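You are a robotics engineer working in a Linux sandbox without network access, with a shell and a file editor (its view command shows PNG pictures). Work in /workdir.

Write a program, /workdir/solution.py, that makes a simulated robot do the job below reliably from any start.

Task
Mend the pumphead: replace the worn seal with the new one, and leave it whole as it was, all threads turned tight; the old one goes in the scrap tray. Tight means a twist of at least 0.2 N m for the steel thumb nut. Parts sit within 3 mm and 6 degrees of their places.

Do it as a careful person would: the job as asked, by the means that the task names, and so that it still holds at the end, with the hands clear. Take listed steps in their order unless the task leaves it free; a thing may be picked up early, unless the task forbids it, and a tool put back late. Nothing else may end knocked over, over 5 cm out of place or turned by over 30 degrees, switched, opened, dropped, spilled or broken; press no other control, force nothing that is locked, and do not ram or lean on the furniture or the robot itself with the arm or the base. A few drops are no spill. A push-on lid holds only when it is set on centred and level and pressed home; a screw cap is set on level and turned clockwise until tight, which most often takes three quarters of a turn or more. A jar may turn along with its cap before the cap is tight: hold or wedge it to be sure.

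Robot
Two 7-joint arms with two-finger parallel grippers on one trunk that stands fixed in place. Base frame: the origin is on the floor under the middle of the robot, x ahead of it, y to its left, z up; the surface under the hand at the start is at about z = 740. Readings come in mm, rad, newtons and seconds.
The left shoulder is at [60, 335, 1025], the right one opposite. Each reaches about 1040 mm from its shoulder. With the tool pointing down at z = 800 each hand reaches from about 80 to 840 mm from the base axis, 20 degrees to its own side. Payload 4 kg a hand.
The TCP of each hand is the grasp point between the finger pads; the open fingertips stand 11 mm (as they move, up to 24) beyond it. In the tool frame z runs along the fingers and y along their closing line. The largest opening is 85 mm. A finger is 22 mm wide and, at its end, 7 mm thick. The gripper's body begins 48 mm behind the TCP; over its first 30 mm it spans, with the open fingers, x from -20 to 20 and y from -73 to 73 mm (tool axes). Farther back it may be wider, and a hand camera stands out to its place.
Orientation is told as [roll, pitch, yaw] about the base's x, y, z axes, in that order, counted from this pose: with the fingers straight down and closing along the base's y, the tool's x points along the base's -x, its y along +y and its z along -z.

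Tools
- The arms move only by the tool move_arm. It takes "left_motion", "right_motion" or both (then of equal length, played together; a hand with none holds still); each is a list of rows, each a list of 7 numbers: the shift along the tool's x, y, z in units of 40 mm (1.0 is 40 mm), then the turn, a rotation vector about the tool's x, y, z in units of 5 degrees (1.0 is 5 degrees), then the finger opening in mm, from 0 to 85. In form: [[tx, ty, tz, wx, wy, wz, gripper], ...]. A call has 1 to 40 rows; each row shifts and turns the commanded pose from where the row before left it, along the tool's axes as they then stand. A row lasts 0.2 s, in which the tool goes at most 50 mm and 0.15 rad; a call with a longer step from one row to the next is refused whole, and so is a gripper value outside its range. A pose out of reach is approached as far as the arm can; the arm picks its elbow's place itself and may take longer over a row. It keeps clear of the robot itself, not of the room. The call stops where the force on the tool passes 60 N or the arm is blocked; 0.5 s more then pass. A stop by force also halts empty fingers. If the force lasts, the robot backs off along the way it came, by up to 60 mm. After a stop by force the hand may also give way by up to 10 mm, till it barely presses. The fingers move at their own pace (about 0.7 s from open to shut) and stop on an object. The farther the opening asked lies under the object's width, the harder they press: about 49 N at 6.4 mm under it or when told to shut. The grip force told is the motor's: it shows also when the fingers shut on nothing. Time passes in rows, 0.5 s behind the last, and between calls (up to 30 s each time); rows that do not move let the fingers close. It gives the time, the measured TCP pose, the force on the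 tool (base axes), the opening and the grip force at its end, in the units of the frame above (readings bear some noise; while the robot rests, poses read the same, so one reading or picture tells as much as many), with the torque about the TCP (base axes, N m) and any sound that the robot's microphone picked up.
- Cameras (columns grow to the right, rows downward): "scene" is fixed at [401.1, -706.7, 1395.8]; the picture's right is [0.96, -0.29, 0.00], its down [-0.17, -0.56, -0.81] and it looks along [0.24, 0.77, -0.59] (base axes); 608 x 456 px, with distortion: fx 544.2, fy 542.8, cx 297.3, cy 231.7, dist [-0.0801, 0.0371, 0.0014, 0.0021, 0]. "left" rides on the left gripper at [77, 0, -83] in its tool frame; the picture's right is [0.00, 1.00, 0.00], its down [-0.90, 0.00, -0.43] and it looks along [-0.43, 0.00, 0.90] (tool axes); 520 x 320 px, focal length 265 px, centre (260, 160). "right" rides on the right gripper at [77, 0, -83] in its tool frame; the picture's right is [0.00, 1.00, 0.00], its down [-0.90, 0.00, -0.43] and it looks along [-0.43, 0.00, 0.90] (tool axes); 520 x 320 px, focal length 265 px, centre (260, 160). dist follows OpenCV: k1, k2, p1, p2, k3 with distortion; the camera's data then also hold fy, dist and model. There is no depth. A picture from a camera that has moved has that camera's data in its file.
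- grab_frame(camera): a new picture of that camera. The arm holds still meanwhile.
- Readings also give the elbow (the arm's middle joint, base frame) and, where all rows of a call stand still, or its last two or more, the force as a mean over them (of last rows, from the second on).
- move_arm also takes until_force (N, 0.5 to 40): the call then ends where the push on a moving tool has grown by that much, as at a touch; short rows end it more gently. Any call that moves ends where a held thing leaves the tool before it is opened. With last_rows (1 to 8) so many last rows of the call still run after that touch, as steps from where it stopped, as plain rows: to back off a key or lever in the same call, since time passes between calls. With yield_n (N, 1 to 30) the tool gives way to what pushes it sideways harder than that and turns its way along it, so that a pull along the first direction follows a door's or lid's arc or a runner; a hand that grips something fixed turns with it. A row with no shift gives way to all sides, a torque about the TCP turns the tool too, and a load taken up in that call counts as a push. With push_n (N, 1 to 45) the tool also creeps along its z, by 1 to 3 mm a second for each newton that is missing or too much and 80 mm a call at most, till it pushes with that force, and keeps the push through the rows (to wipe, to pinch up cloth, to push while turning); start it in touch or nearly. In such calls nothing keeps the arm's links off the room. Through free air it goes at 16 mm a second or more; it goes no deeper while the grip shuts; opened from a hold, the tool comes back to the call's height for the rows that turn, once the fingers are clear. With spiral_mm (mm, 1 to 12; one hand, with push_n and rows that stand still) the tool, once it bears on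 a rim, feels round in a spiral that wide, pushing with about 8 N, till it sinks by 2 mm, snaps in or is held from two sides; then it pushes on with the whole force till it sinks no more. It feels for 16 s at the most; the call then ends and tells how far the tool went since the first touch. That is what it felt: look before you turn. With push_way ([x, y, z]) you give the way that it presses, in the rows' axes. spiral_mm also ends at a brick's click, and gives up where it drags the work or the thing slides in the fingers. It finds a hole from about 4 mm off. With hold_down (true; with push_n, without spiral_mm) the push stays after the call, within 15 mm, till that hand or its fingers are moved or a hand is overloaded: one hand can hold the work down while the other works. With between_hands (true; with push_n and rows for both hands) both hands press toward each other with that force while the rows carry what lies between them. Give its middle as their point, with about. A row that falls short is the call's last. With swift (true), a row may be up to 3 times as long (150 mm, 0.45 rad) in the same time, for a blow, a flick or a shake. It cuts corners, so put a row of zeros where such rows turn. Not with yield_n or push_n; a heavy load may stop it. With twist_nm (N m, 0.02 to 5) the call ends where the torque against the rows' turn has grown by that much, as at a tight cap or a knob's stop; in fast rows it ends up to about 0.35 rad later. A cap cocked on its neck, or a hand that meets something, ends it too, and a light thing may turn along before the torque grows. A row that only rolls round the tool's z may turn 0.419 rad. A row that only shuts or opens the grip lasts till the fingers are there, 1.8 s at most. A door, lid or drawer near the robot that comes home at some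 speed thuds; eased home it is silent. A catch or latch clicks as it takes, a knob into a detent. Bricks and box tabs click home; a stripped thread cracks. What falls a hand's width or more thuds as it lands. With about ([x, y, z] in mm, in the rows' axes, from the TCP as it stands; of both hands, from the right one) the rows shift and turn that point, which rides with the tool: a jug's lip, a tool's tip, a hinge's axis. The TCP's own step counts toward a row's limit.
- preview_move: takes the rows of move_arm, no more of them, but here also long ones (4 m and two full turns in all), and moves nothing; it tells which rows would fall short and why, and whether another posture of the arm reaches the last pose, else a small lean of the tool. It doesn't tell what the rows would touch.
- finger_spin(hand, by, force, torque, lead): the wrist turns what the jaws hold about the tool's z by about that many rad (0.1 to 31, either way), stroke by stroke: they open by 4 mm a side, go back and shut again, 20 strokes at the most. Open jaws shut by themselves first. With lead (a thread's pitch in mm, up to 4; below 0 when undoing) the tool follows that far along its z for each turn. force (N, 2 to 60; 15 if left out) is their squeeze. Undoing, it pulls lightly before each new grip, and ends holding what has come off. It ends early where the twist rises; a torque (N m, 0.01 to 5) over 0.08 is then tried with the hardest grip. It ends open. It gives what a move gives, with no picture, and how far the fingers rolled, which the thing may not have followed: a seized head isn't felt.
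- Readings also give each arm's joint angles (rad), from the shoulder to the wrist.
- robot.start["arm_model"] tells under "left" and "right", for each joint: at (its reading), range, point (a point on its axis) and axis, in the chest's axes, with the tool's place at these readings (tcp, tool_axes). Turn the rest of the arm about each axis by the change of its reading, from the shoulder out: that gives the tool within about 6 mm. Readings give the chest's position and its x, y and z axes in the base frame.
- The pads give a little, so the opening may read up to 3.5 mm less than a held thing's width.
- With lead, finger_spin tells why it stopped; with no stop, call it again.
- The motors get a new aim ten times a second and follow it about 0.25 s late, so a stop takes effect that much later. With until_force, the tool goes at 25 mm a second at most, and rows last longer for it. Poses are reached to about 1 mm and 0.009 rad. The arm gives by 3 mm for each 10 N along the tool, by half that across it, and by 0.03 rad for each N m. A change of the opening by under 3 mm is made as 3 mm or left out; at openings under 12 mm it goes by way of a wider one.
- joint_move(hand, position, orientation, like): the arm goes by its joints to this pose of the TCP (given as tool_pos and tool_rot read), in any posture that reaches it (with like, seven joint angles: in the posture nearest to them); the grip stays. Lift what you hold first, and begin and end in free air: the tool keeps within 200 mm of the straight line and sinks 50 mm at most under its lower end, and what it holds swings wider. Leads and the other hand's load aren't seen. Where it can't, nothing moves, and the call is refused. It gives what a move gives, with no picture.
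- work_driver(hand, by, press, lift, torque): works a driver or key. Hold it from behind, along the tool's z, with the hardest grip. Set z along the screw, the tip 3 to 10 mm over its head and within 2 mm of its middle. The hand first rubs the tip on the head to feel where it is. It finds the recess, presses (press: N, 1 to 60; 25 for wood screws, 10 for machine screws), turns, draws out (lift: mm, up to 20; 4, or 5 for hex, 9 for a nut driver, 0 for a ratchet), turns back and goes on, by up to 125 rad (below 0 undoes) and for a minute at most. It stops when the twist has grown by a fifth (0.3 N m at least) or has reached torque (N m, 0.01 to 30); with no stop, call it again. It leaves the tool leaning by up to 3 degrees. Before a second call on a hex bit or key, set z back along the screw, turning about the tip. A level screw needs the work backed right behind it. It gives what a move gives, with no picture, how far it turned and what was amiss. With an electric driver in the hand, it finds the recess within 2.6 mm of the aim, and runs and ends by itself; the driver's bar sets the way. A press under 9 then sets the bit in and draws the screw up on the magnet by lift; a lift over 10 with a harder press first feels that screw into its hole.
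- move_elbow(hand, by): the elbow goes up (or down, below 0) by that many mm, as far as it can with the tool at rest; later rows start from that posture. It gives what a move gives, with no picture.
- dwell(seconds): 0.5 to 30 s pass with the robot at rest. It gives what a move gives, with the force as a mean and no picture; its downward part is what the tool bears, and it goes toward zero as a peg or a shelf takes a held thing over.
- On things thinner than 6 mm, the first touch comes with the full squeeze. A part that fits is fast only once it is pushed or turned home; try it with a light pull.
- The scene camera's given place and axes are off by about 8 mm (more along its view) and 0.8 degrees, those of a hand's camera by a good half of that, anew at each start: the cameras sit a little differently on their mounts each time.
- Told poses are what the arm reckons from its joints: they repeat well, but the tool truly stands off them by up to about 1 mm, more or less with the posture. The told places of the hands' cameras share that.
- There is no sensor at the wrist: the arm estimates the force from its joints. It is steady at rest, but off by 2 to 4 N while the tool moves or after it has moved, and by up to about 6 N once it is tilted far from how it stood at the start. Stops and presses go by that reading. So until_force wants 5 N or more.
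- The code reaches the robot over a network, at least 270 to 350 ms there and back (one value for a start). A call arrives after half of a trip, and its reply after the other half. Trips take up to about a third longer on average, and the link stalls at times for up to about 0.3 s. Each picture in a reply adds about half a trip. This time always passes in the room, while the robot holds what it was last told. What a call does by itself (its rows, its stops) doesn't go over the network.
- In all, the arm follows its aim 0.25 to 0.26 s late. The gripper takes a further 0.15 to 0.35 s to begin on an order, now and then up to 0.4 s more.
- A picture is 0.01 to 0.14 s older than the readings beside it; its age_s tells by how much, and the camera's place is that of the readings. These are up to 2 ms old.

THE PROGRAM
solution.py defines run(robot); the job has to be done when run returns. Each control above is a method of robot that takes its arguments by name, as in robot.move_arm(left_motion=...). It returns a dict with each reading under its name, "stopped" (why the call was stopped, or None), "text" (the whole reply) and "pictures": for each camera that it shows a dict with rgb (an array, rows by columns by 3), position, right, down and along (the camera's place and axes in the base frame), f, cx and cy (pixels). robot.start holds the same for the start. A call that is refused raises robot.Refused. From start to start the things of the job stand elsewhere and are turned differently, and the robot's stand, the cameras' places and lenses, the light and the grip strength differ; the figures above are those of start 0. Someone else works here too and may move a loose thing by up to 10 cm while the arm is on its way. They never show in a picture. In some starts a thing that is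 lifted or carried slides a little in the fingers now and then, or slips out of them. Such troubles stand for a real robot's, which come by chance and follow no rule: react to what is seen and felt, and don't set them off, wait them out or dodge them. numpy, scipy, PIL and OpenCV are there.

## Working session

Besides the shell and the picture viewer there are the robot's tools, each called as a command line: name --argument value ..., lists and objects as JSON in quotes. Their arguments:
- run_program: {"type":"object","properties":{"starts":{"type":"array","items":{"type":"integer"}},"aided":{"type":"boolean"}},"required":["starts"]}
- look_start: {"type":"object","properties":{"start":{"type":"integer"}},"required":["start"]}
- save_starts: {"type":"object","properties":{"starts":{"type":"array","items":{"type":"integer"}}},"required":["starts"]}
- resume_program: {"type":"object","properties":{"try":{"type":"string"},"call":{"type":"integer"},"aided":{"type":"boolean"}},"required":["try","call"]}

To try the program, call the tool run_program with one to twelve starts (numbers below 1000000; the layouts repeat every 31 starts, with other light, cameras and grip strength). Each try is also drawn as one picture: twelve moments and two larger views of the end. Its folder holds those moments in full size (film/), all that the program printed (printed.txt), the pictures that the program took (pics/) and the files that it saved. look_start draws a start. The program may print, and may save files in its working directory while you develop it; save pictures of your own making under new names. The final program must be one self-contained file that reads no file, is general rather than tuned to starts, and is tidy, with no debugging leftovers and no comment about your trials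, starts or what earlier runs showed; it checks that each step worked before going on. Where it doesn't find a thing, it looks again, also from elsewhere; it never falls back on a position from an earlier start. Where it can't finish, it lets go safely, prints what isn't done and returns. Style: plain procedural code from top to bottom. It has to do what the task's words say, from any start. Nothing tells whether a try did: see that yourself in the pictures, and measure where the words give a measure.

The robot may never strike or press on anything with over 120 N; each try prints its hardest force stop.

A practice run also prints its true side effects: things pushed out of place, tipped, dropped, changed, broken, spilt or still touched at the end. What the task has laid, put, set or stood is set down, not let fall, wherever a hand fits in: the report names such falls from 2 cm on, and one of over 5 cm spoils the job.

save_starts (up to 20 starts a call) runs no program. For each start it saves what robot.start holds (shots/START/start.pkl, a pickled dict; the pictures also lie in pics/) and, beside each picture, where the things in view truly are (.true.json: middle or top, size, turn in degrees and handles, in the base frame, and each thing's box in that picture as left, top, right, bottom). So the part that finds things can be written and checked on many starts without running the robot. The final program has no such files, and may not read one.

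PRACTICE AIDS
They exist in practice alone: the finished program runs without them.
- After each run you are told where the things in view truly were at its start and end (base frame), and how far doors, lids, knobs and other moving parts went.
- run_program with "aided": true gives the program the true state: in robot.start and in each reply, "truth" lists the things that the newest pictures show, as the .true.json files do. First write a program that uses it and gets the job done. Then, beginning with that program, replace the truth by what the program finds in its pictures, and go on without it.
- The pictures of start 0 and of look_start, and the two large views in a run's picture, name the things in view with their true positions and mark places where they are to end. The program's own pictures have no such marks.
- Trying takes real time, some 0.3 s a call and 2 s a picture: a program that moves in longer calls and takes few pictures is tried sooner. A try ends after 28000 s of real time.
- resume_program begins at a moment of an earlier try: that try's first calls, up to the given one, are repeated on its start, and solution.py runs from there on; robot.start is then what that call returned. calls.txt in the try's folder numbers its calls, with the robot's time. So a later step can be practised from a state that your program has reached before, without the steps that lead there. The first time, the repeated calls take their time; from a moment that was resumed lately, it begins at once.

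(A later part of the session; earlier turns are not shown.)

```bash
cd /workdir; sed -n 880,1315p dev/main.py; cat dev/wrap.py; cat dev/drill.py; cat dev/mk.sh
```

```text
    """Turns the pump's x axis toward its blue inlet, away from the red outlet."""
    for _ in range(2):
        centre, axes = seat_of("head block", now.hand)
        port = centre + axes @ PARTS["head block"].mark + block([-3] * 3, [3] * 3, 2)
        blue, red = (sum(sample(view, view.colour[colour], port).sum() for view in views)
                     for colour in ("blue", "red"))
        if blue > red:
            return
        now.pump = {hand: (centre, axes @ turn("z", 180)) for hand, (centre, axes) in now.pump.items()}
    raise Unfinished("the ports of the head block were not seen")


def learn_bench():
    """Finds the pump, calibrates both cameras, maps the bench and finds the tray and the new seal."""
    views = survey()
    near = hand_for(now.pump[now.hand][0])
    hands = sorted(SIDE, key=lambda hand: hand == near)
    close = {hand: circle_pump(hand, (30, 120, 210, 300)) for hand in hands}
    feel_height()
    for hand in hands:
        if not calibrate(hand, close[hand]):
            close[hand] += circle_pump(hand, (255, 165, 75))
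            if not calibrate(hand, close[hand]):
                raise Unfinished(f"the {hand} camera could not be calibrated")
    views += close["left"] + close["right"]
    for view in views:
        mount_camera(view, now.mount[view.hand])
    face_inlet(close[near])
    now.place = {name: seat_of(name, near) for name in ("worn seal", "head block", "clamp bar") + NUTS}
    now.sure = set(now.place)

    map_bench(views)
    for name in ("scrap tray", "new seal"):
        fits = [found for view in views for found in identify(name, view, candidates(name, view)[:2])]
        best = max(fits, key=lambda found: found.gain, default=None)
        centre, axes = best.place if best else now.pump[near]  # if unseen, it is sought from the pump outward
        now.place[name] = centre, axes if name == "scrap tray" else LEVEL
    find("scrap tray")
    find("new seal")


# ---------------------------------------------------------------- taking and putting

def all_poses(hand, points, yaws, tilts):
    """Every combination, with the yaws brought into the wrist's range."""
    poses = np.array([[*point, *angles] for point in points for angles in product(yaws, tilts)], float)
    lowest = heading(poses[:, :3] - SHOULDER[hand]) + (-10 if hand == "left" else -350)
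    poses[:, 3] = lowest + (poses[:, 3] - lowest) % 360
    return poses


def awkwardness(hand, poses, shape, height):
    """The cost of passing close to things, of straining the arm and of repeating a pose that has failed."""
    cost = sum(np.clip(-headroom(poses, shape, height, margin), 0, 3) for margin in (5, 9, 16)) / 6
    cost += abs(poses[:, 4]) / 10 + abs(poses[:, 3] - pose_of(hand)[3]) / 500
    cost += np.maximum(0, wrist_bend(hand, raised(poses, 100)) - 100) / 5
    cost += np.maximum(0, 380 - np.linalg.norm(wrist_of(hand, poses), axis=1)) / 50
    repeats = 0
    for failed in now.failed:
        alike = np.cos(np.radians(poses[:, 3] - failed[3]))
        repeats += (alike ** 8 * 2 + (alike > 0.9)) * (np.linalg.norm(poses[:, :3] - failed[:3], axis=1) < 40)
    return cost + repeats ** 2 / 2 + 1000 * ~(in_reach(hand, poses) & in_reach(hand, raised(poses, 25)))


def plan_grasp(name, hand, lengthwise):
    """Plans how a hand takes a part. Gives the cost, the pose and how the part will be held.

    Lengthwise, the fingers close along the axis about which the part topples, so that tilting the
    tool can turn it upright. Crosswise, it stays as it lies.
    """
    thing = PARTS[name]
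    centre, axes = seat_of(name, hand) if is_seated(name) else now.place[name]
    disc_lies_flat = thing.circular and abs(axes[2, 2]) > 0.98
    if thing.circular and not disc_lies_flat:
        axes = axes @ turn("z", heading(axes[2]) - 90)
    toppled = np.degrees(np.arctan2(axes[2, 1], axes[2, 2]))
    tip = 90 * round(toppled / 90)
    width, depth = thing.size[[2, 1] if tip % 180 else [1, 2]]
    bite, slack = thing.bite, 21  # how far the fingers reach past the centre, and may stand beside it
    if thing.circular:
        depth, slack = thing.size[2], 7 if disc_lies_flat else 11
    if lengthwise and thing.circular:
        tip, width = 0, thing.size[0]
    elif lengthwise:
        tip, width, bite, slack = 0, BLOCK_LENGTH, min(bite, 7 - depth / 2), 11  # clear of the ports
    axes = axes @ turn("x", -tip)
    closing = axes[:, 0 if lengthwise else 1]

    skews = range(-90, 90, 10) if disc_lies_flat else range(-24, 25, 12) if thing.circular else [0]
    yaws = heading(closing) + np.add.outer([90, 270], skews if lengthwise else [0]).ravel()
    centred = all_poses(hand, [centre], yaws, (0, 10, 20, 30, -10, -20, -30, -45))
    beside = np.repeat([by for by in (0, 5, -5, 10.5, -10.5, 20, -20) if abs(by) < slack], len(centred))
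    poses = np.resize(centred, (len(beside), 5))
    tool, length = tool_axes(poses), finger_length(width)
    poses[:, :3] -= tool[:, :, 2] * (length - bite) + tool[:, :, 0] * beside[:, None]

    shape = np.vstack([hand_shape(width + CLEARANCE), finger_shape(width, 1), finger_shape(width, -1)])
    height = relief(name)
    rise = np.maximum(0, 1.5 - headroom(poses, shape, height, 2))
    poses = raised(poses, rise)
    offset = np.einsum("nij,ni->nj", tool, centre - poses[:, :3])
    short = offset[:, 2] - length
    lean = np.degrees(np.arctan2(-tool[:, :, 0] @ axes[:, 2], -tool[:, :, 2] @ axes[:, 2]))
    turning = abs(lean) / 10 + abs(lean - lean.clip(*TILTS)) / 2
    misses = (short > depth / 2 - 2) | (abs(offset[:, 0]) > slack) | (abs(closing[2]) > 0.6)
    cost = (awkwardness(hand, poses, shape, height) + rise + abs(offset[:, 0]) / 4 + turning - turning.min()
            + 10 * np.maximum(0, short + min(0, bite)) + 1000 * misses)
    if not disc_lies_flat:
        cost += 100 * (1 - abs(tool[:, :, 1] @ closing) / np.hypot(*closing[:2]))
    best = cost.argmin()
    facing = 90 * lengthwise + 180 * (tool[best, :, 1] @ closing < 0)
    hold = SimpleNamespace(name=name, width=width, offset=offset[best], lean=lean[best], facing=facing, tip=tip)
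    detour = lengthwise != (thing.circular or abs(toppled) > 20)
    return cost[best] + 30 * detour, poses[best], hold


def free_spots(name, hand, near):
    """Open places on the bare table, close to a point, where the part can be taken up again."""
    free = now.bare & (relief(name) < now.table + 1)
    room = cv2.distanceTransform(np.uint8(free), cv2.DIST_L2, 5) * CELL
    usable = (room > PARTS[name].size[0] / 2 + 34) & (CELLS[..., 0] > 370)
    goal = now.place["scrap tray"][0] if name == "worn seal" else seat_of(name, hand)[0]
    for user in (hand, hand_for(goal)):
        distance = np.linalg.norm(CELLS - SHOULDER[user][:2], axis=-1)
        usable &= (distance > 330) & (distance < 660)
    points = CELLS[::5, ::5][usable[::5, ::5]]
    points = points[np.argsort(np.linalg.norm(points - near[:2], axis=1))[:60:6]]
    return np.c_[points, np.full(len(points), now.table)]


def plan_release(hand, hold, goal, near):
    """The pose at which a held part rests at its goal, or None if the hand cannot bring it there.

    Aside, a part that is not upright is turned toward upright as far as the hand can.
    """
    thing = PARTS[hold.name]
    yaws = heading(now.pump[hand][1][:, 0]) + np.arange(0, 360, 15)
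    if goal == "seat":
        points, tilts = [seat_of(hold.name, hand)[0] + UP * THREAD * (hold.name in NUTS)], [hold.lean]
        if not thing.circular:
            yaws = yaws[0] - hold.facing + np.array([0, 180] if hold.name == "clamp bar" else [0])
        if abs(hold.lean) > 15 or hold.tip or hold.width != thing.size[1] or abs(hold.offset[0]) > 9:
            return None
    elif goal == "tray":
        centre, axes = now.place["scrap tray"]
        points = [centre + axes @ (x, y, -7) for x, y in ((0, 0), (20, 0), (-20, 0), (0, 12), (0, -12))]
        tilts = (0, 8, 16, 24, -8, -16, -24)
    else:
        points = free_spots(hold.name, hand, near)
        tilts = np.clip(hold.lean, *TILTS) * np.array([1, 0.5, 0] if abs(hold.lean) > 15 else [1])
        if not len(points):
            return None
    poses = all_poses(hand, points, yaws, tilts)
    tool = tool_axes(poses)
    cost = np.linalg.norm(poses[:, :2] - points[0][:2], axis=1) / 30
    if goal == "aside":
        cost += abs(poses[:, 4] - tilts[0]) / 2
    poses[:, :3] -= tool @ hold.offset
    if goal != "seat":
        poses[:, 2] -= (tool[:, 2] @ (held_shape(hold) - hold.offset).T).min(1)

    shape = hand_shape(hold.width + CLEARANCE)
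    height = relief(hold.name)
    rise = np.maximum(0, -headroom(poses, shape, height, 2))
    poses = raised(poses, rise)
    cost += awkwardness(hand, poses, shape, height) + rise + 1000 * (rise > (3 if goal == "seat" else 8))
    return poses[cost.argmin()] if cost.min() < 1000 else None


def grasp(hand, width):
    """Shuts the fingers and checks by their opening that they have the part."""
    set_fingers(hand, 0)
    if not -4.5 < opening_of(hand) - width < 2.5:
        set_fingers(hand, width + CLEARANCE)
        raise Mishap("the fingers did not close on it")


def loose_things(but):
    return [name for name in PARTS if name != but and not is_seated(name)]


def take(name, goal):
    """Grips a part in the best way there is, or else a neighbour that is in the way. Tells if it could."""
    neighbours = [other for other in loose_things(name) if other not in ("worn seal", "scrap tray")
                  and np.linalg.norm(now.place[other][0] - now.place[name][0]) < 80]
    plans = []
    for other, hand, lengthwise in product([name] + neighbours, SIDE, (True, False)):
        cost, pose, hold = plan_grasp(other, hand, lengthwise)
        cost += 35 if other != name else 2 * (plan_release(hand, hold, goal, pose) is None)
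        plans.append((cost + 0.3 * (hand != now.hand), hand, pose, hold))
    cost, hand, pose, hold = min(plans, key=lambda plan: plan[0])
    if cost >= 1000:
        return False
    now.failed.append(pose)
    now.sure.discard(hold.name)
    now.done.discard(hold.name)
    travel(hand, pose, hold.width + CLEARANCE)
    set_fingers(hand, hold.width + CLEARANCE)
    if lower(hand, pose) > 3:
        raise Mishap("the fingers landed on something")
    grasp(hand, hold.width)
    now.failed.pop()
    now.hold = hold
    return True


def measure_hold(view):
    """Finds how the part sits between the fingers now."""
    hold, edges = now.hold, PARTS[now.hold.name].edges
    position, axes = measured(view.hand)
    place = position + axes @ hold.offset, axes @ held_axes(hold)
    steady = fit([view], edges, place, (2.5, 1.5, 0, 0, 0, 0), 200, axes, axes)
    slid = fit([view], edges, place, (9, 1.5, 7, 0, 25, 0), 15000, axes, axes)
    found = slid if slid.gain > 1.2 * steady.gain else steady
    if found.quality > 0.2:
        hold.offset = axes.T @ (found.place[0] - position) * [1, 0, 1]
        hold.lean += Rotation.from_matrix(found.place[1] @ place[1].T).as_rotvec(degrees=True) @ axes[:, 1]


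def push_home(hand, pose):
    """Lowers the held part onto the studs or the piston, feeling for the hole if it catches."""
    for _ in range(3):
        if lower(hand, pose, past=6) < 2.5:
            break
        play(hand, np.zeros((2, 6)), push_n=10, spiral_mm=4)
        pose = np.r_[measured(hand)[0][:2], pose[2:]]
        if measured(hand)[0][2] - pose[2] < 2.5:
            break
        play(hand, np.tile([0, 0, -4, 0, 0, 0], (4, 1)))
        now.aim[hand] = measured(hand)
    else:
        raise Mishap("it did not go down onto its seat")
    if now.hold.name not in NUTS:
        lower(hand, pose, past=9, force=18 if now.hold.name == "new seal" else 8)


def put(goal):
    """Puts the held part on its seat, in the tray or aside. Tells if this hand could do that."""
    hand, name = now.hand, now.hold.name
    for checked in (False, True):
        pose = plan_release(hand, now.hold, goal, pose_of(hand))
        if pose is None:
            return False
        carry(hand, pose)
        if not checked:
            view = look(hand)
            measure_hold(view)
            if goal == "seat":
                track_pump(view)
    now.failed.append(pose)
    if goal == "seat":
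        push_home(hand, pose)
    elif lower(hand, pose, past=10) > 8:
        now.bare[rectangle((pose[:3], LEVEL), 50, 50)] = False
        raise Mishap("something is in the way under it")
    now.failed.pop()

    hold, now.hold = now.hold, None
    position, axes = measured(hand)
    centre = position + axes @ hold.offset
    centre[2] = {"aside": now.table, "tray": now.table + 4}.get(goal, 0) + PARTS[name].size[2] / 2
    now.place[name] = seat_of(name, hand) if goal == "seat" else (centre, turn("z", pose[3] + hold.facing))
    set_fingers(hand, hold.width + CLEARANCE)
    if abs(hold.lean - pose[4]) < 10 and not hold.tip:
        now.sure.add(name)
    if goal == "seat" and name in NUTS:
        screw_on(hand, name)
    if goal != "aside":
        now.done.add(name)
    return True


# ---------------------------------------------------------------- the thumb nuts

def grip_nut(hand, name, risen, yaw):
    """Opens the fingers, swings round to a yaw and grips a nut that stands some way up its stud."""
    pose = pose_at(seat_of(name, hand)[0] + UP * (risen + 20.5), yaw)
    set_fingers(hand, NUT_WIDTH + CLEARANCE)
    glide(hand, pose_at(pose, pose_of(hand)[3]))
    roll(hand, yaw)
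    glide(hand, pose)
    grasp(hand, NUT_WIDTH)


def unscrew(name):
    """Turns a nut off its stud stroke by stroke, until it follows a light pull."""
    hand = hand_for(now.place[name][0])
    centre = seat_of(name, hand)[0]
    first, last = yaw_range(hand, centre)
    pose = pose_at(centre + UP * 21, first)
    travel(hand, pose, NUT_WIDTH + CLEARANCE)
    if lower(hand, pose) > 3:
        raise Mishap("the fingers landed on something")
    now.sure.discard(name)
    now.done.discard(name)
    risen, stroke = 0.0, PITCH * (last - first) / 360
    for _ in range(16):
        grip_nut(hand, name, risen, first)
        roll(hand, last, stroke)
        risen = min(risen + stroke, THREAD)
        if risen > THREAD - 2:
            before, pose = measured(hand)[0][2], pose_of(hand)
            follow(hand, between(pose, raised(pose, 4.5), 1.5))
            if measured(hand)[0][2] - before > 2.5:
                now.hold = SimpleNamespace(name=name, width=NUT_WIDTH, offset=UP * 20.5, lean=0.0, facing=0, tip=0)
                return
            follow(hand, [pose])
    set_fingers(hand, NUT_WIDTH + CLEARANCE)
    raise Unfinished(f"the {name} does not come off")


def screw_on(hand, name):
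    """Turns a nut down stroke by stroke, until it resists the twist right after three fresh grips."""
    last, first = yaw_range(hand, seat_of(name, hand)[0])
    risen, firm = THREAD, 0
    for _ in range(30):
        grip_nut(hand, name, risen, first)
        if risen > THREAD - 1.5:
            follow(hand, [raised(pose_of(hand), -2)])
        stopped = roll(hand, last, -PITCH * (first - last) / 360, twist_nm=TWIST)
        yaw = pose_of(hand)[3]
        if stopped:
            roll(hand, max(last, yaw - 40))
        risen = max(0.0, risen - PITCH * (first - pose_of(hand)[3]) / 360)
        firm = firm + 1 if stopped and first - yaw < 25 else 0
        if firm == 3:
            break
    set_fingers(hand, NUT_WIDTH + CLEARANCE)
    if firm < 3 or risen > 2:
        raise Mishap("it did not run down its stud and tighten")


# ---------------------------------------------------------------- the job

def is_seated(name):
    centre, axes = now.place[name]
    if not PARTS[name].seat:
        return False
    seat, pump = seat_of(name, hand_for(centre))
    return (np.linalg.norm(centre - seat) < 3 and axes[2, 2] > 0.99
            and (name != "head block" or axes[:, 0] @ pump[:, 0] > 0))


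def has_arrived(name, goal):
    centre = now.place[name][0]
    if goal == "seat":
        return is_seated(name)
    if goal == "tray":
        middle, axes = now.place["scrap tray"]
        return (abs(axes.T @ (centre - middle)) < (52, 37, 8)).all()
    return centre[2] < now.table + 40


def is_on_stud(name):
    centre = now.place[name][0]
    return name in NUTS and (abs(centre - seat_of(name, hand_for(centre))[0]) < (4, 4, THREAD + 3)).all()


def bring(name, goal):
    """Takes a part to its goal ("aside", "tray" or "seat"), again if need be, until it is seen there.

    One that has only fallen into its place is taken up and set down properly.
    """
    upset = False
    for _ in range(16):
        try:
            if now.hold and not put("aside"):
                raise Unfinished(f"there is no room for the {now.hold.name}")
            if goal == "tray":
                find("scrap tray")
            find(name)
            for other in loose_things(name) if upset else ():
                with suppress(Unfinished):
                    find(other)  # it may have been knocked away
            upset = False
            if has_arrived(name, goal) and (goal == "aside" or name in now.done):
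                return
            if is_on_stud(name):
                unscrew(name)
            elif not take(name, goal):
                if has_arrived(name, goal):
                    return
                raise Unfinished(f"the {name} lies where the fingers cannot take it")
            if now.hold.name == name:
                put(goal)
        except Mishap as mishap:
            print(f"The {name}: {mishap}.")
            upset = True
    raise Unfinished(f"the {name} could not be brought to its place")


def withdraw():
    """Sets down what is still held and takes the hand away."""
    for _ in range(3):
        try:
            if now.hold and not put("aside"):
                lower(now.hand, pose_of(now.hand), past=now.aim[now.hand][0][2] - now.table)
                now.hold = None
                set_fingers(now.hand, 50)
            travel(now.hand, REST[now.hand], 85)
            return
        except (Mishap, now.robot.Refused) as mishap:
            print(f"While withdrawing: {mishap}.")


def begin(robot):
    now.robot, now.reading = robot, robot.start
    now.random = np.random.default_rng(0)
    now.hand, now.hold = "right", None
    now.aim = {hand: measured(hand) for hand in SIDE}
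    now.grip = {hand: 85 for hand in SIDE}
    now.mount = {hand: np.zeros(6) for hand in SIDE}
    now.shade = {hand: table_shade(robot.start["pictures"][hand]["rgb"]) for hand in SIDE}
    now.table, now.ground = 740.0, np.zeros(CELLS.shape[:2], np.float32)
    now.pump, now.place = {}, {}  # the pump's place as each hand sees it, and the places of the parts
    now.sure = set()              # parts that have not been disturbed since they were seen or set down
    now.done = set()              # parts that a hand has set down at their goal, and tightened there
    now.failed = []               # poses at which taking or putting went wrong


def run(robot):
    steps = [("inlet nut", "aside"), ("outlet nut", "aside"), ("clamp bar", "aside"), ("head block", "aside"),
             ("worn seal", "tray"), ("new seal", "seat"), ("head block", "seat"), ("clamp bar", "seat"),
             ("outlet nut", "seat"), ("inlet nut", "seat")]
    begin(robot)
    try:
        learn_bench()
        while steps:
            bring(*steps[0])
            steps.pop(0)
        steps = [("worn seal", "tray")]
        bring(*steps[0])  # a last look that it still lies there
        print("The seal is replaced, the nuts are tight and the worn seal lies in the scrap tray.")
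    except (Unfinished, Mishap, robot.Refused) as trouble:
        print(f"Stopped: {trouble}. Not done: " + ", ".join(f"{name} ({goal})" for name, goal in steps) + ".")
    withdraw()


# ======== development wrapper (not part of the final program) ========
import pickle as _pk, time as _tm, traceback as _tb
np.set_printoptions(precision=1, suppress=True, linewidth=200)
_D = SimpleNamespace(n=0, pic=0, truth={}, depth=0)
def _state():
    return {k: v for k, v in vars(now).items() if k not in ('robot', 'reading', 'random')}
class _Robot:
    def __init__(s, r):
        s.r = r; s.start = r.start; s.Refused = r.Refused; s.note(r.start)
    def note(s, r):
        if r.get('truth'):
            names = {o['name'] for o in r['truth']}
            for n in names: _D.truth[n] = [o for o in r['truth'] if o['name'] == n]
            _D.last = names
    def move_arm(s, **k):
        r = s.r.move_arm(**k); _D.n += 1
        h = 'left' if 'left_motion' in k else 'right'
        opt = {a: b for a, b in k.items() if not a.endswith('_motion')}
        ex = [l for l in r['text'].split('\n') if not l.startswith(('left_', 'right_', 'chest', 'clock', 'left joints', 'right joints', 'stopped in row')) and l.strip()]
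        print(f"   [{_D.n}] {r['clock']:.0f}s {h[0]} n={len(k[h+'_motion'])} p={np.array(r[h+'_tool_pos'])} r={np.degrees(r[h+'_tool_rot'])} j7={r[h+'_joint angles'][6]:.2f} F={np.array(r[h+'_contact_force'])} Tz={r[h+'_torque'][2]} o={r[h+'_opening']} g={r[h+'_grip_force']} {opt or ''} {'STOP '+r['stopped'][:70] if r['stopped'] else ''} {str(ex)[:200] if ex else ''}")
        return r
    def joint_move(s, **k):
        r = s.r.joint_move(**k); _D.n += 1; h = k['hand']
        print(f"   [{_D.n}] {r['clock']:.0f}s joint_move {h} p={np.array(r[h+'_tool_pos'])} r={np.degrees(r[h+'_tool_rot'])} q={r[h+'_joint angles']} {r['stopped']}")
        return r
    def grab_frame(s, camera):
        r = s.r.grab_frame(camera=camera); _D.n += 1; s.note(r)
        p = dict(r['pictures'][camera]); p['rgb'] = cv2.imencode('.png', p['rgb'])[1]
        st = _state(); st.pop('ground', None); st.pop('tall', None); st.pop('bare', None)
        _pk.dump({'pic': p, 'hand': camera, 'reading': {k: v for k, v in now.reading.items() if k not in ('pictures', 'truth')}, 'truth': r.get('truth'), 'state': st}, open(f'v{_D.n:03d}.pkl', 'wb'))
        print(f"   [{_D.n}] picture {camera}")
        return r
_TN = {'inlet nut': 'steel thumb nut', 'outlet nut': 'steel thumb nut', 'head block': 'steel head block', 'new seal': 'seal', 'scrap tray': 'scrap tray'}
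def _true(name, c):
    n = _TN.get(name, name); os = _D.truth.get(n, [])
    if not os: return ''
    o = min(os, key=lambda o: np.linalg.norm(np.array(o.get('centre', o.get('top'))) - c))
    t = np.array(o.get('centre', o.get('top')))
    return f"TRUE {t} yaw {o.get('yaw')} tilt {o.get('tilt')} err {c - t}" + ('' if n in _D.last else ' (stale)')
def _trace(fn, show):
    f = globals()[fn]
    def g(*a, **k):
        t = _tm.process_time()
        r = f(*a, **k)
        try:
            m = show(r, *a, **k)
            if m: print(f"  {fn}: {m} ({_tm.process_time()-t:.1f}s cpu)")
        except Exception: _tb.print_exc()
        return r
    globals()[fn] = g
def _pl(p): return f"{p[0]} yaw {heading(p[1][:,0]):.1f} tilt {np.degrees(np.arccos(np.clip(p[1][2,2],-1,1))):.0f}/{heading(p[1][:,2]):.0f}"
_trace('find', lambda r, n: f"{n} {_pl(now.place[n])} {_true(n, now.place[n][0])}")
_trace('fit', lambda r, v, e, p, s, t, *a: ((t == 1000 and len(a) == 0) or len(a) == 2 or e is PUMP_EDGES or e is BASE_EDGES) and f"spread {s} q={r.quality:.2f} g={r.gain:.3f} {_pl(r.place)}")
_trace('identify', lambda r, n, v, p: len(p) and f"{n} points {len(p)} " + '; '.join(f"q={f.quality:.2f} g={f.gain:.3f} {_pl(f.place)}" for f in r[:3]))
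_trace('inspect', lambda r, n, v, f: f"{n} {r and 'q=%.2f g=%.3f %s' % (r.quality, r.gain, _pl(r.place))} from {f.place[0]}")
_trace('calibrate', lambda r, h, v: f"{h} {r} mount {np.round(now.mount[h],2).tolist()} pump {_pl(now.pump[h])} table {now.table:.1f}")
_trace('plan_grasp', lambda r, n, h, l: f"{n} {h} {'L' if l else 'X'} tip {r[2].tip} cost {r[0]:.2f} pose {r[1]} off {r[2].offset} lean {r[2].lean:.0f} facing {r[2].facing}")
_trace('plan_release', lambda r, h, hold, g, near: f"{hold.name} {h} {g} {r}")
_trace('measure_hold', lambda r, v: f"{now.hold.name} off {now.hold.offset} lean {now.hold.lean:.1f} {_true(now.hold.name, measured(v.hand)[0] + measured(v.hand)[1] @ now.hold.offset)}")
_trace('track_pump', lambda r, v: f"{_pl(now.pump[v.hand])} TRUE {[(o['centre'], o['yaw']) for o in _D.truth.get('wash housing', [])]}")
_trace('lower', lambda r, *a, **k: f"{r:.1f}")
_bring = bring
def bring(name, goal):
    print(f"== {name} -> {goal} at call {_D.n}, {now.reading['clock']:.0f}s")
    _pk.dump(_state(), open(f'state{_D.n:03d}.pkl', 'wb'))
    return _bring(name, goal)
_map = map_bench
def map_bench(views):
    _map(views)
    h = relief() - now.table
    im = np.dstack([np.clip(h * 10, 0, 255), now.bare * 120, np.clip(h, 0, 255)]).astype(np.uint8)
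    cv2.imwrite('map.png', im[::-1, ::-1])
_run = run
def run(robot):
    _pk.dump({k: v for k, v in robot.start.items()}, open('start.pkl', 'wb'))
    try: (_resume if '_resume' in globals() else _run)(_Robot(robot))
    except Exception: print(_tb.format_exc())
    print(' ' * 3000 + '.')

# ======== drop drill (development only) ========
_DROP = SimpleNamespace(rng=None, count={}, P=0.45, most=1)
_follow = follow
def follow(hand, poses, **options):
    if _DROP.rng is None:
        _DROP.rng = np.random.default_rng(int(now.robot.start['pictures']['left']['rgb'].sum()) + _SEED)
    poses = np.array(poses)
    if now.hold and not options and np.linalg.norm((poses[-1] - pose_of(hand))[:2]) > 40:
        key = (now.hold.name, _D.step)
        if _DROP.count.get(key, 0) < _DROP.most and _DROP.rng.random() < _DROP.P:
            _DROP.count[key] = _DROP.count.get(key, 0) + 1
            k = int(_DROP.rng.integers(0, len(poses)))
            if k: _follow(hand, poses[:k])
            print(f"DRILL drop {key} at {measured(hand)[0]} pump {now.pump[hand][0]}")
            now.robot.move_arm(**{hand + '_motion': [[0, 0, 0, 0, 0, 0, float(min(85, now.hold.width + 12))]] * 3})
            now.robot.move_arm(**{hand + '_motion': [[0, 0, 0, 0, 0, 0, 0]] * 2})
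            poses = poses[k:]
    return _follow(hand, poses, **options)
_bring2 = bring
def bring(name, goal):
    _D.step = goal
    return _bring2(name, goal)
_SEED = 3
#!/bin/bash
cd /workdir && cat dev/main.py dev/wrap.py $1 > solution.py && python -m py_compile solution.py && echo built
```

```bash
cd /workdir; ls runs | tail -12; cat dev/off.py; cat dev/sm.sh; cat dev/sh.sh; cat dev/ed.py; nproc
```

```text
028_start44
029_start34
030_start37
031_start40
032_start41
033_start35
034_start48
034_start50
034_start53
034_start56
034_start59
034_start61
"""offline helpers"""
import sys,pickle,glob,json,time; sys.path.insert(0,'/workdir/dev')
import main as M
from main import *
np.set_printoptions(precision=1,suppress=True,linewidth=200)
class Fake:
    Refused=RuntimeError
    def __init__(s,st): s.start=st
def old(f):
    d=pickle.load(open(f'/workdir/runs/{f}.pkl','rb')); now.reading=d['r']; v=develop('right',d['pic']); v.rgb=d['pic']['rgb']; return v
def setup0():
    begin(Fake(pickle.load(open('/workdir/shots/0/start.pkl','rb'))))
    now.mount['right']=np.r_[-3.6,.54,-8.54,np.degrees([.00224,.00017,.0038])]
    now.table=739.05; now.pump={h:(np.array([687.3,-49.6,739.05]),turn('z',90)) for h in SIDE}; now.tall=np.zeros(CELLS.shape[:2],bool)
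def draw(v,E,place,im=None,sc=3,col=(0,0,255)):
    if im is None: im=cv2.resize(v.rgb[:,:,::-1],None,fx=sc,fy=sc,interpolation=cv2.INTER_CUBIC)
    X=E@place[1].T; P=X[:,0]+place[0]; to=v.eye-P; to/=np.linalg.norm(to,axis=1,keepdims=True)
    seen=np.maximum((X[:,2]*to).sum(1),(X[:,3]*to).sum(1))>.1
    for q in project(v,P)[seen]: cv2.circle(im,tuple(np.round(((q+.5)*sc-.5)*8).astype(int)),8,col,-1,cv2.LINE_AA,3)
    return im
def pl(p): return f"{p[0]} yaw {heading(p[1][:,0]):.1f} tilt {np.degrees(np.arccos(np.clip(p[1][2,2],-1,1))):.0f}/{heading(p[1][:,2]):.0f}"
def grid(ims,cols,out):
    H=max(i.shape[0] for i in ims);W=max(i.shape[1] for i in ims)
    ims=[np.pad(i,((0,H-i.shape[0]),(0,W-i.shape[1]),(0,0))) for i in ims]
    while len(ims)%cols: ims.append(np.zeros_like(ims[0]))
    cv2.imwrite(out,np.vstack([np.hstack(ims[i:i+cols]) for i in range(0,len(ims),cols)]))
def setup(run):
    begin(Fake(pickle.load(open(f'{run}/start.pkl','rb'))))
    fs=sorted(glob.glob(f'{run}/state*.pkl'))
    if fs: vars(now).update(pickle.load(open(fs[0],'rb')))
def load(run,n,state=True):
    d=pickle.load(open(f'{run}/v{n:03d}.pkl','rb')); p=d['pic']; p['rgb']=cv2.imdecode(p['rgb'],1)
    if state: vars(now).update(d['state'])
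    now.reading=d['reading']; v=develop(d['hand'],p); v.rgb=p['rgb']; v.truth=d['truth']; v.n=n; return v
def paint(v):
    im=v.rgb[:,:,::-1].copy(); im[~v.clear]=im[~v.clear]//2+np.uint8([60,0,60])
    for c,col in dict(table=(0,160,0),board=(120,120,0),yellow=(0,255,255),brown=(0,100,255),blue=(255,0,0),red=(0,0,255)).items(): im[v.colour[c]]=im[v.colour[c]]//2+np.uint8(col)//2
    return im
TN={'inlet nut':'steel thumb nut','outlet nut':'steel thumb nut','head block':'steel head block','new seal':'seal'}
def trues(v,name):
    out=[]
    for o in v.truth or []:
        if o['name']==TN.get(name,name):
            out.append((np.array(o['centre'],float),turn('z',o['yaw']+(180 if name=='head block' else 90 if name=='scrap tray' else 0)),o['tilt']))
    return out
def crop(v,E,place,half=40,sc=6,dots=True):
    im=draw(v,E if dots else E[:0],place,sc=sc); c=(project(v,place[0])*sc).astype(int); h=half*sc
    im=np.pad(im,((h,h),(h,h),(0,0))); c=np.clip(c,0,[im.shape[1]-2*h-1,im.shape[0]-2*h-1]); return im[c[1]:c[1]+2*h,c[0]:c[0]+2*h]
#!/bin/bash
# one line per run
for d in "$@"; do echo "$(basename $d): $(grep -E "^(The|Stop|While|Trace|[A-Za-z]*Error)" $d/printed.txt | cut -c1-90 | sed 's/The seal is replaced.*/OK/; s/: it slipped out of the fingers/:SLIP/; s/: the fingers did not close on it/:NOGRIP/; s/^The //' | tr '\n' ' ') | none $(grep -c 'inspect.*None' $d/printed.txt) oor $(grep -c 'out of reach' $d/printed.txt) pics $(grep -c 'picture' $d/printed.txt)"; done
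#!/bin/bash
grep -E '^(==|The|Stop|While|Trace|[A-Za-z]*Error|  find:|  measure_hold|  inspect|  track_pump)' $1/printed.txt | cut -c1-${2:-190} | sed 's/ ([0-9.]*s cpu)//'
class Ed:
    def __init__(s,f='main.py'): s.f=f; s.s=open(f).read()
    def rep(s,a,b):
        assert s.s.count(a)==1,(s.s.count(a),a)
        s.s=s.s.replace(a,b)
    def all(s,a,b):
        assert a in s.s,a
        s.s=s.s.replace(a,b)
    def sub(s,start,end,new):
        i=s.s.index(start); j=s.s.index(end,i); s.s=s.s[:i]+new+s.s[j:]
    def save(s): open(s.f,'w').write(s.s)
2
```

```bash
cd /workdir; dev/sm.sh runs/034_start50 | cut -c1-900; grep -nE '^(==|The|Stop|DRILL|  find:)' runs/034_start50/printed.txt | cut -c1-200 | head -70
```

```text
034_start50: inlet nut:SLIP. outlet nut: something is in the way under it. outlet nut:SLIP. worn seal:SLIP. new seal:SLIP. head block:SLIP. head block:SLIP. outlet nut:SLIP. outlet nut:NOGRIP. outlet nut:NOGRIP. outlet nut:NOGRIP. inlet nut:NOGRIP. inlet nut:NOGRIP. inlet nut:NOGRIP. Stopped: the inlet nut was not found. Not done: inlet nut (seat).  | none 420 oor 49 pics 1379
106:  find: scrap tray [ 650.  -192.2  750.7] yaw 175.1 tilt 0/0 TRUE [ 650. -192.  751.] yaw -95.0 tilt 0 err [-0.  -0.2 -0.3] (4.8s cpu)
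118:  find: new seal [590.8 233.3 753. ] yaw 2.0 tilt 0/0 TRUE [592. 234. 752.] yaw 155.0 tilt 0 err [-1.2 -0.7  1. ] (7.0s cpu)
119:== inlet nut -> aside at call 51, 163s
127:  find: inlet nut [686.7  25.3 842.6] yaw 89.9 tilt 0/0 TRUE [688.  25. 842.] yaw -90.0 tilt 0 err [-1.3  0.3  0.6] (0.5s cpu)
179:DRILL drop ('inlet nut', 'aside') at [594.    1.7 811.6] pump [686.8   0.  740.1]
183:The inlet nut: it slipped out of the fingers.
611:  find: inlet nut [513.8 164.8 762.4] yaw 136.9 tilt 108/42 TRUE [599.  -1. 751.] yaw 36.0 tilt 40 err [-85.2 165.8  11.4] (445.6s cpu)
616:  find: new seal [591.1 233.4 753. ] yaw 2.0 tilt 0/0 TRUE [592. 234. 752.] yaw 155.0 tilt 0 err [-0.9 -0.6  1. ] (0.2s cpu)
621:  find: scrap tray [ 649.9 -191.9  750.7] yaw 175.1 tilt 0/0 TRUE [ 650. -192.  751.] yaw -95.0 tilt 0 err [-0.1  0.1 -0.3] (0.2s cpu)
622:== outlet nut -> aside at call 355, 1312s
630:  find: outlet nut [687.9 -24.6 842.6] yaw 89.9 tilt 0/0 TRUE [688. -25. 842.] yaw -90.0 tilt 0 err [-0.1  0.4  0.6] (0.5s cpu)
691:The outlet nut: something is in the way under it.
695:DRILL drop ('outlet nut', 'aside') at [580.8 -24.  807.4] pump [687.9   0.8 740.1]
699:The outlet nut: it slipped out of the fingers.
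710:  find: outlet nut [585.4 -21.5 749.1] yaw -101.1 tilt 0/0 TRUE [586. -22. 747.] yaw -83.0 tilt 0 err [-0.6  0.5  2.1] (7.8s cpu)
1120:  find: inlet nut [502.9 177.7 761.7] yaw 92.7 tilt 108/42 TRUE [602.   2. 751.] yaw 38.0 tilt 47 err [-99.1 175.7  10.7] (439.8s cpu)
1125:  find: new seal [590.6 233.8 753. ] yaw 2.0 tilt 0/0 TRUE [592. 234. 752.] yaw 155.0 tilt 0 err [-1.4 -0.2  1. ] (0.2s cpu)
1130:  find: scrap tray [ 650.3 -192.4  750.7] yaw 175.2 tilt 0/0 TRUE [ 650. -192.  751.] yaw -95.0 tilt 0 err [ 0.3 -0.4 -0.3] (0.3s cpu)
1131:== clamp bar -> aside at call 649, 2416s
1139:  find: clamp bar [686.3   0.3 830.6] yaw 89.3 tilt 0/0 TRUE [688.   0. 830.] yaw -90.0 tilt 0 err [-1.7  0.3  0.6] (0.5s cpu)
1170:  find: clamp bar [499.2  30.4 744.6] yaw 89.5 tilt 0/0 TRUE [501.  30. 744.] yaw -90.0 tilt 0 err [-1.8  0.4  0.6] (0.2s cpu)
1171:== head block -> aside at call 666, 2451s
1179:  find: head block [686.7   0.1 811.1] yaw 89.7 tilt 0/0 TRUE [688.   0. 811.] yaw -90.0 tilt 0 err [-1.3  0.1  0.1] (0.5s cpu)
1210:  find: head block [ 510.2 -111.2  755.1] yaw 89.6 tilt 0/0 TRUE [ 510. -111.  755.] yaw -90.0 tilt 0 err [ 0.2 -0.2  0.1] (0.3s cpu)
1211:== worn seal -> tray at call 683, 2491s
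1215:  find: scrap tray [ 650.  -192.2  750.7] yaw 175.3 tilt 0/0 TRUE [ 650. -192.  751.] yaw -95.0 tilt 0 err [-0.  -0.2 -0.3] (0.2s cpu)
1223:  find: worn seal [686.3   0.6 808.6] yaw 89.9 tilt 0/0 TRUE [688.   0. 808.] yaw -90.0 tilt 0 err [-1.7  0.6  0.6] (0.5s cpu)
1240:DRILL drop ('worn seal', 'tray') at [677.3 -45.6 883.7] pump [686.8   0.  740.1]
1244:The worn seal: it slipped out of the fingers.
1250:  find: scrap tray [ 650.  -193.   750.7] yaw 174.7 tilt 0/0 TRUE [ 650. -193.  751.] yaw -95.0 tilt 0 err [-0.   0.  -0.3] (0.2s cpu)
1261:  find: worn seal [ 709.4 -104.8  745.5] yaw 3.2 tilt 0/0 TRUE [ 709. -105.  744.] yaw -171.0 tilt 0 err [0.4 0.2 1.5] (6.1s cpu)
1702:  find: inlet nut [600.4   1.9 749.8] yaw 62.6 tilt 49/-25 TRUE [602.   2. 751.] yaw 38.0 tilt 47 err [-1.6 -0.1 -1.2] (502.9s cpu)
1707:  find: outlet nut [585.3 -21.  749.1] yaw -101.1 tilt 0/0 TRUE [586. -22. 747.] yaw -83.0 tilt 0 err [-0.7  1.   2.1] (0.2s cpu)
1712:  find: clamp bar [499.3  30.4 744.6] yaw 89.7 tilt 0/0 TRUE [501.  30. 744.] yaw -90.0 tilt 0 err [-1.7  0.4  0.6] (0.2s cpu)
1725:  find: head block [ 510.2 -111.1  755.8] yaw 89.4 tilt 0/0 TRUE [ 510. -111.  755.] yaw -90.0 tilt 0 err [ 0.2 -0.1  0.8] (19.2s cpu)
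1730:  find: new seal [590.5 233.6 753. ] yaw 2.0 tilt 0/0 TRUE [592. 234. 752.] yaw 155.0 tilt 0 err [-1.5 -0.4  1. ] (0.2s cpu)
1735:  find: scrap tray [ 649.9 -192.4  750.7] yaw 174.9 tilt 0/0 TRUE [ 650. -193.  751.] yaw -95.0 tilt 0 err [-0.1  0.6 -0.3] (0.2s cpu)
1765:  find: scrap tray [ 649.8 -192.1  750.7] yaw 174.7 tilt 0/0 TRUE [ 650. -193.  751.] yaw -95.0 tilt 0 err [-0.2  0.9 -0.3] (0.2s cpu)
1769:  find: worn seal [ 649.9 -191.6  748.6] yaw -0.1 tilt 0/0 TRUE [ 650. -193.  748.] yaw -174.0 tilt 0 err [-0.1  1.4  0.6] (0.1s cpu)
1770:== new seal -> seat at call 966, 3634s
1775:  find: new seal [590.7 233.8 753. ] yaw 2.0 tilt 0/0 TRUE [592. 234. 752.] yaw 155.0 tilt 0 err [-1.3 -0.2  1. ] (0.2s cpu)
1792:DRILL drop ('new seal', 'seat') at [627.7 142.8 805.9] pump [686.8   0.  740.1]
1796:The new seal: it slipped out of the fingers.
1816:  find: new seal [626.8 143.1 752.9] yaw -25.9 tilt 0/0 TRUE [628. 143. 752.] yaw 163.0 tilt 0 err [-1.2  0.1  0.9] (6.5s cpu)
1822:  find: inlet nut [600.4   2.  749.8] yaw 62.6 tilt 49/-25 TRUE [602.   2. 751.] yaw 38.0 tilt 47 err [-1.6  0.  -1.2] (0.2s cpu)
1827:  find: outlet nut [585.3 -20.9 749.1] yaw -101.1 tilt 0/0 TRUE [586. -22. 747.] yaw -83.0 tilt 0 err [-0.7  1.1  2.1] (0.2s cpu)
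1832:  find: clamp bar [499.6  30.3 744.6] yaw 89.5 tilt 0/0 TRUE [501.  30. 744.] yaw -90.0 tilt 0 err [-1.4  0.3  0.6] (0.2s cpu)
1837:  find: head block [ 510.1 -111.   755.8] yaw 89.7 tilt 0/0 TRUE [ 510. -111.  755.] yaw -90.0 tilt 0 err [ 0.1 -0.   0.8] (0.2s cpu)
1841:  find: worn seal [ 650.3 -192.9  748.6] yaw -0.1 tilt 0/0 TRUE [ 650. -193.  748.] yaw -174.0 tilt 0 err [0.3 0.1 0.6] (0.1s cpu)
1845:  find: scrap tray [ 650.1 -193.   750.7] yaw 174.7 tilt 0/0 TRUE [ 650. -193.  751.] yaw -95.0 tilt 0 err [ 0.1 -0.  -0.3] (0.2s cpu)
1884:  find: new seal [686.    0.4 808.6] yaw 89.4 tilt 0/0 TRUE [688.   0. 808.] yaw 174.0 tilt 0 err [-2.   0.4  0.6] (0.4s cpu)
1885:== head block -> seat at call 1019, 3753s
1890:  find: head block [ 510.3 -111.   755.8] yaw 89.5 tilt 0/0 TRUE [ 510. -111.  755.] yaw -90.0 tilt 0 err [ 0.3 -0.   0.8] (0.2s cpu)
1907:DRILL drop ('head block', 'seat') at [554.  -82.7 810.7] pump [687.9   0.8 740.1]
1911:The head block: it slipped out of the fingers.
1934:  find: head block [555.9 -79.7 756.8] yaw 94.0 tilt 0/0 TRUE [556. -80. 755.] yaw -86.0 tilt 0 err [-0.1  0.3  1.8] (51.6s cpu)
1939:  find: inlet nut [600.4   2.2 749.8] yaw 62.6 tilt 49/-25 TRUE [602.   2. 751.] yaw 38.0 tilt 47 err [-1.6  0.2 -1.2] (0.2s cpu)
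1944:  find: outlet nut [585.7 -21.  749.1] yaw -101.1 tilt 0/0 TRUE [586. -22. 747.] yaw -83.0 tilt 0 err [-0.3  1.   2.1] (0.2s cpu)
1949:  find: clamp bar [499.3  30.3 744.6] yaw 89.6 tilt 0/0 TRUE [501.  30. 744.] yaw -90.0 tilt 0 err [-1.7  0.3  0.6] (0.2s cpu)
1954:  find: worn seal [ 650.1 -192.9  748.6] yaw -0.1 tilt 0/0 TRUE [ 650. -193.  748.] yaw -174.0 tilt 0 err [0.1 0.1 0.6] (0.2s cpu)
1958:  find: scrap tray [ 650.  -192.7  750.7] yaw 174.8 tilt 0/0 TRUE [ 650. -193.  751.] yaw -95.0 tilt 0 err [-0.   0.3 -0.3] (0.2s cpu)
1978:The head block: it slipped out of the fingers.
1989:  find: head block [559.4 -77.9 755.8] yaw 102.7 tilt 0/0 TRUE [559. -78. 755.] yaw -77.0 tilt 0 err [0.4 0.1 0.8] (29.4s cpu)
2436:  find: inlet nut [600.2   1.9 751.2] yaw 70.5 tilt 43/-28 TRUE [602.   2. 751.] yaw 38.0 tilt 47 err [-1.8 -0.1  0.2] (498.3s cpu)
2440:  find: outlet nut [586.3 -21.8 749.1] yaw -101.1 tilt 0/0 TRUE [586. -22. 747.] yaw -83.0 tilt 0 err [0.3 0.2 2.1] (0.2s cpu)
2445:  find: clamp bar [499.5  30.2 744.6] yaw 89.4 tilt 0/0 TRUE [501.  30. 744.] yaw -90.0 tilt 0 err [-1.5  0.2  0.6] (0.2s cpu)
2450:  find: worn seal [ 650.2 -193.1  748.6] yaw -0.1 tilt 0/0 TRUE [ 650. -193.  748.] yaw -174.0 tilt 0 err [ 0.2 -0.1  0.6] (0.2s cpu)
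2454:  find: scrap tray [ 650.  -192.5  750.7] yaw 174.9 tilt 0/0 TRUE [ 650. -193.  751.] yaw -95.0 tilt 0 err [-0.   0.5 -0.3] (0.2s cpu)
2497:  find: head block [687.1   0.4 811.1] yaw 90.1 tilt 0/0 TRUE [688.   1. 811.] yaw -90.0 tilt 0 err [-0.9 -0.6  0.1] (0.5s cpu)
2498:== clamp bar -> seat at call 1322, 4978s
```

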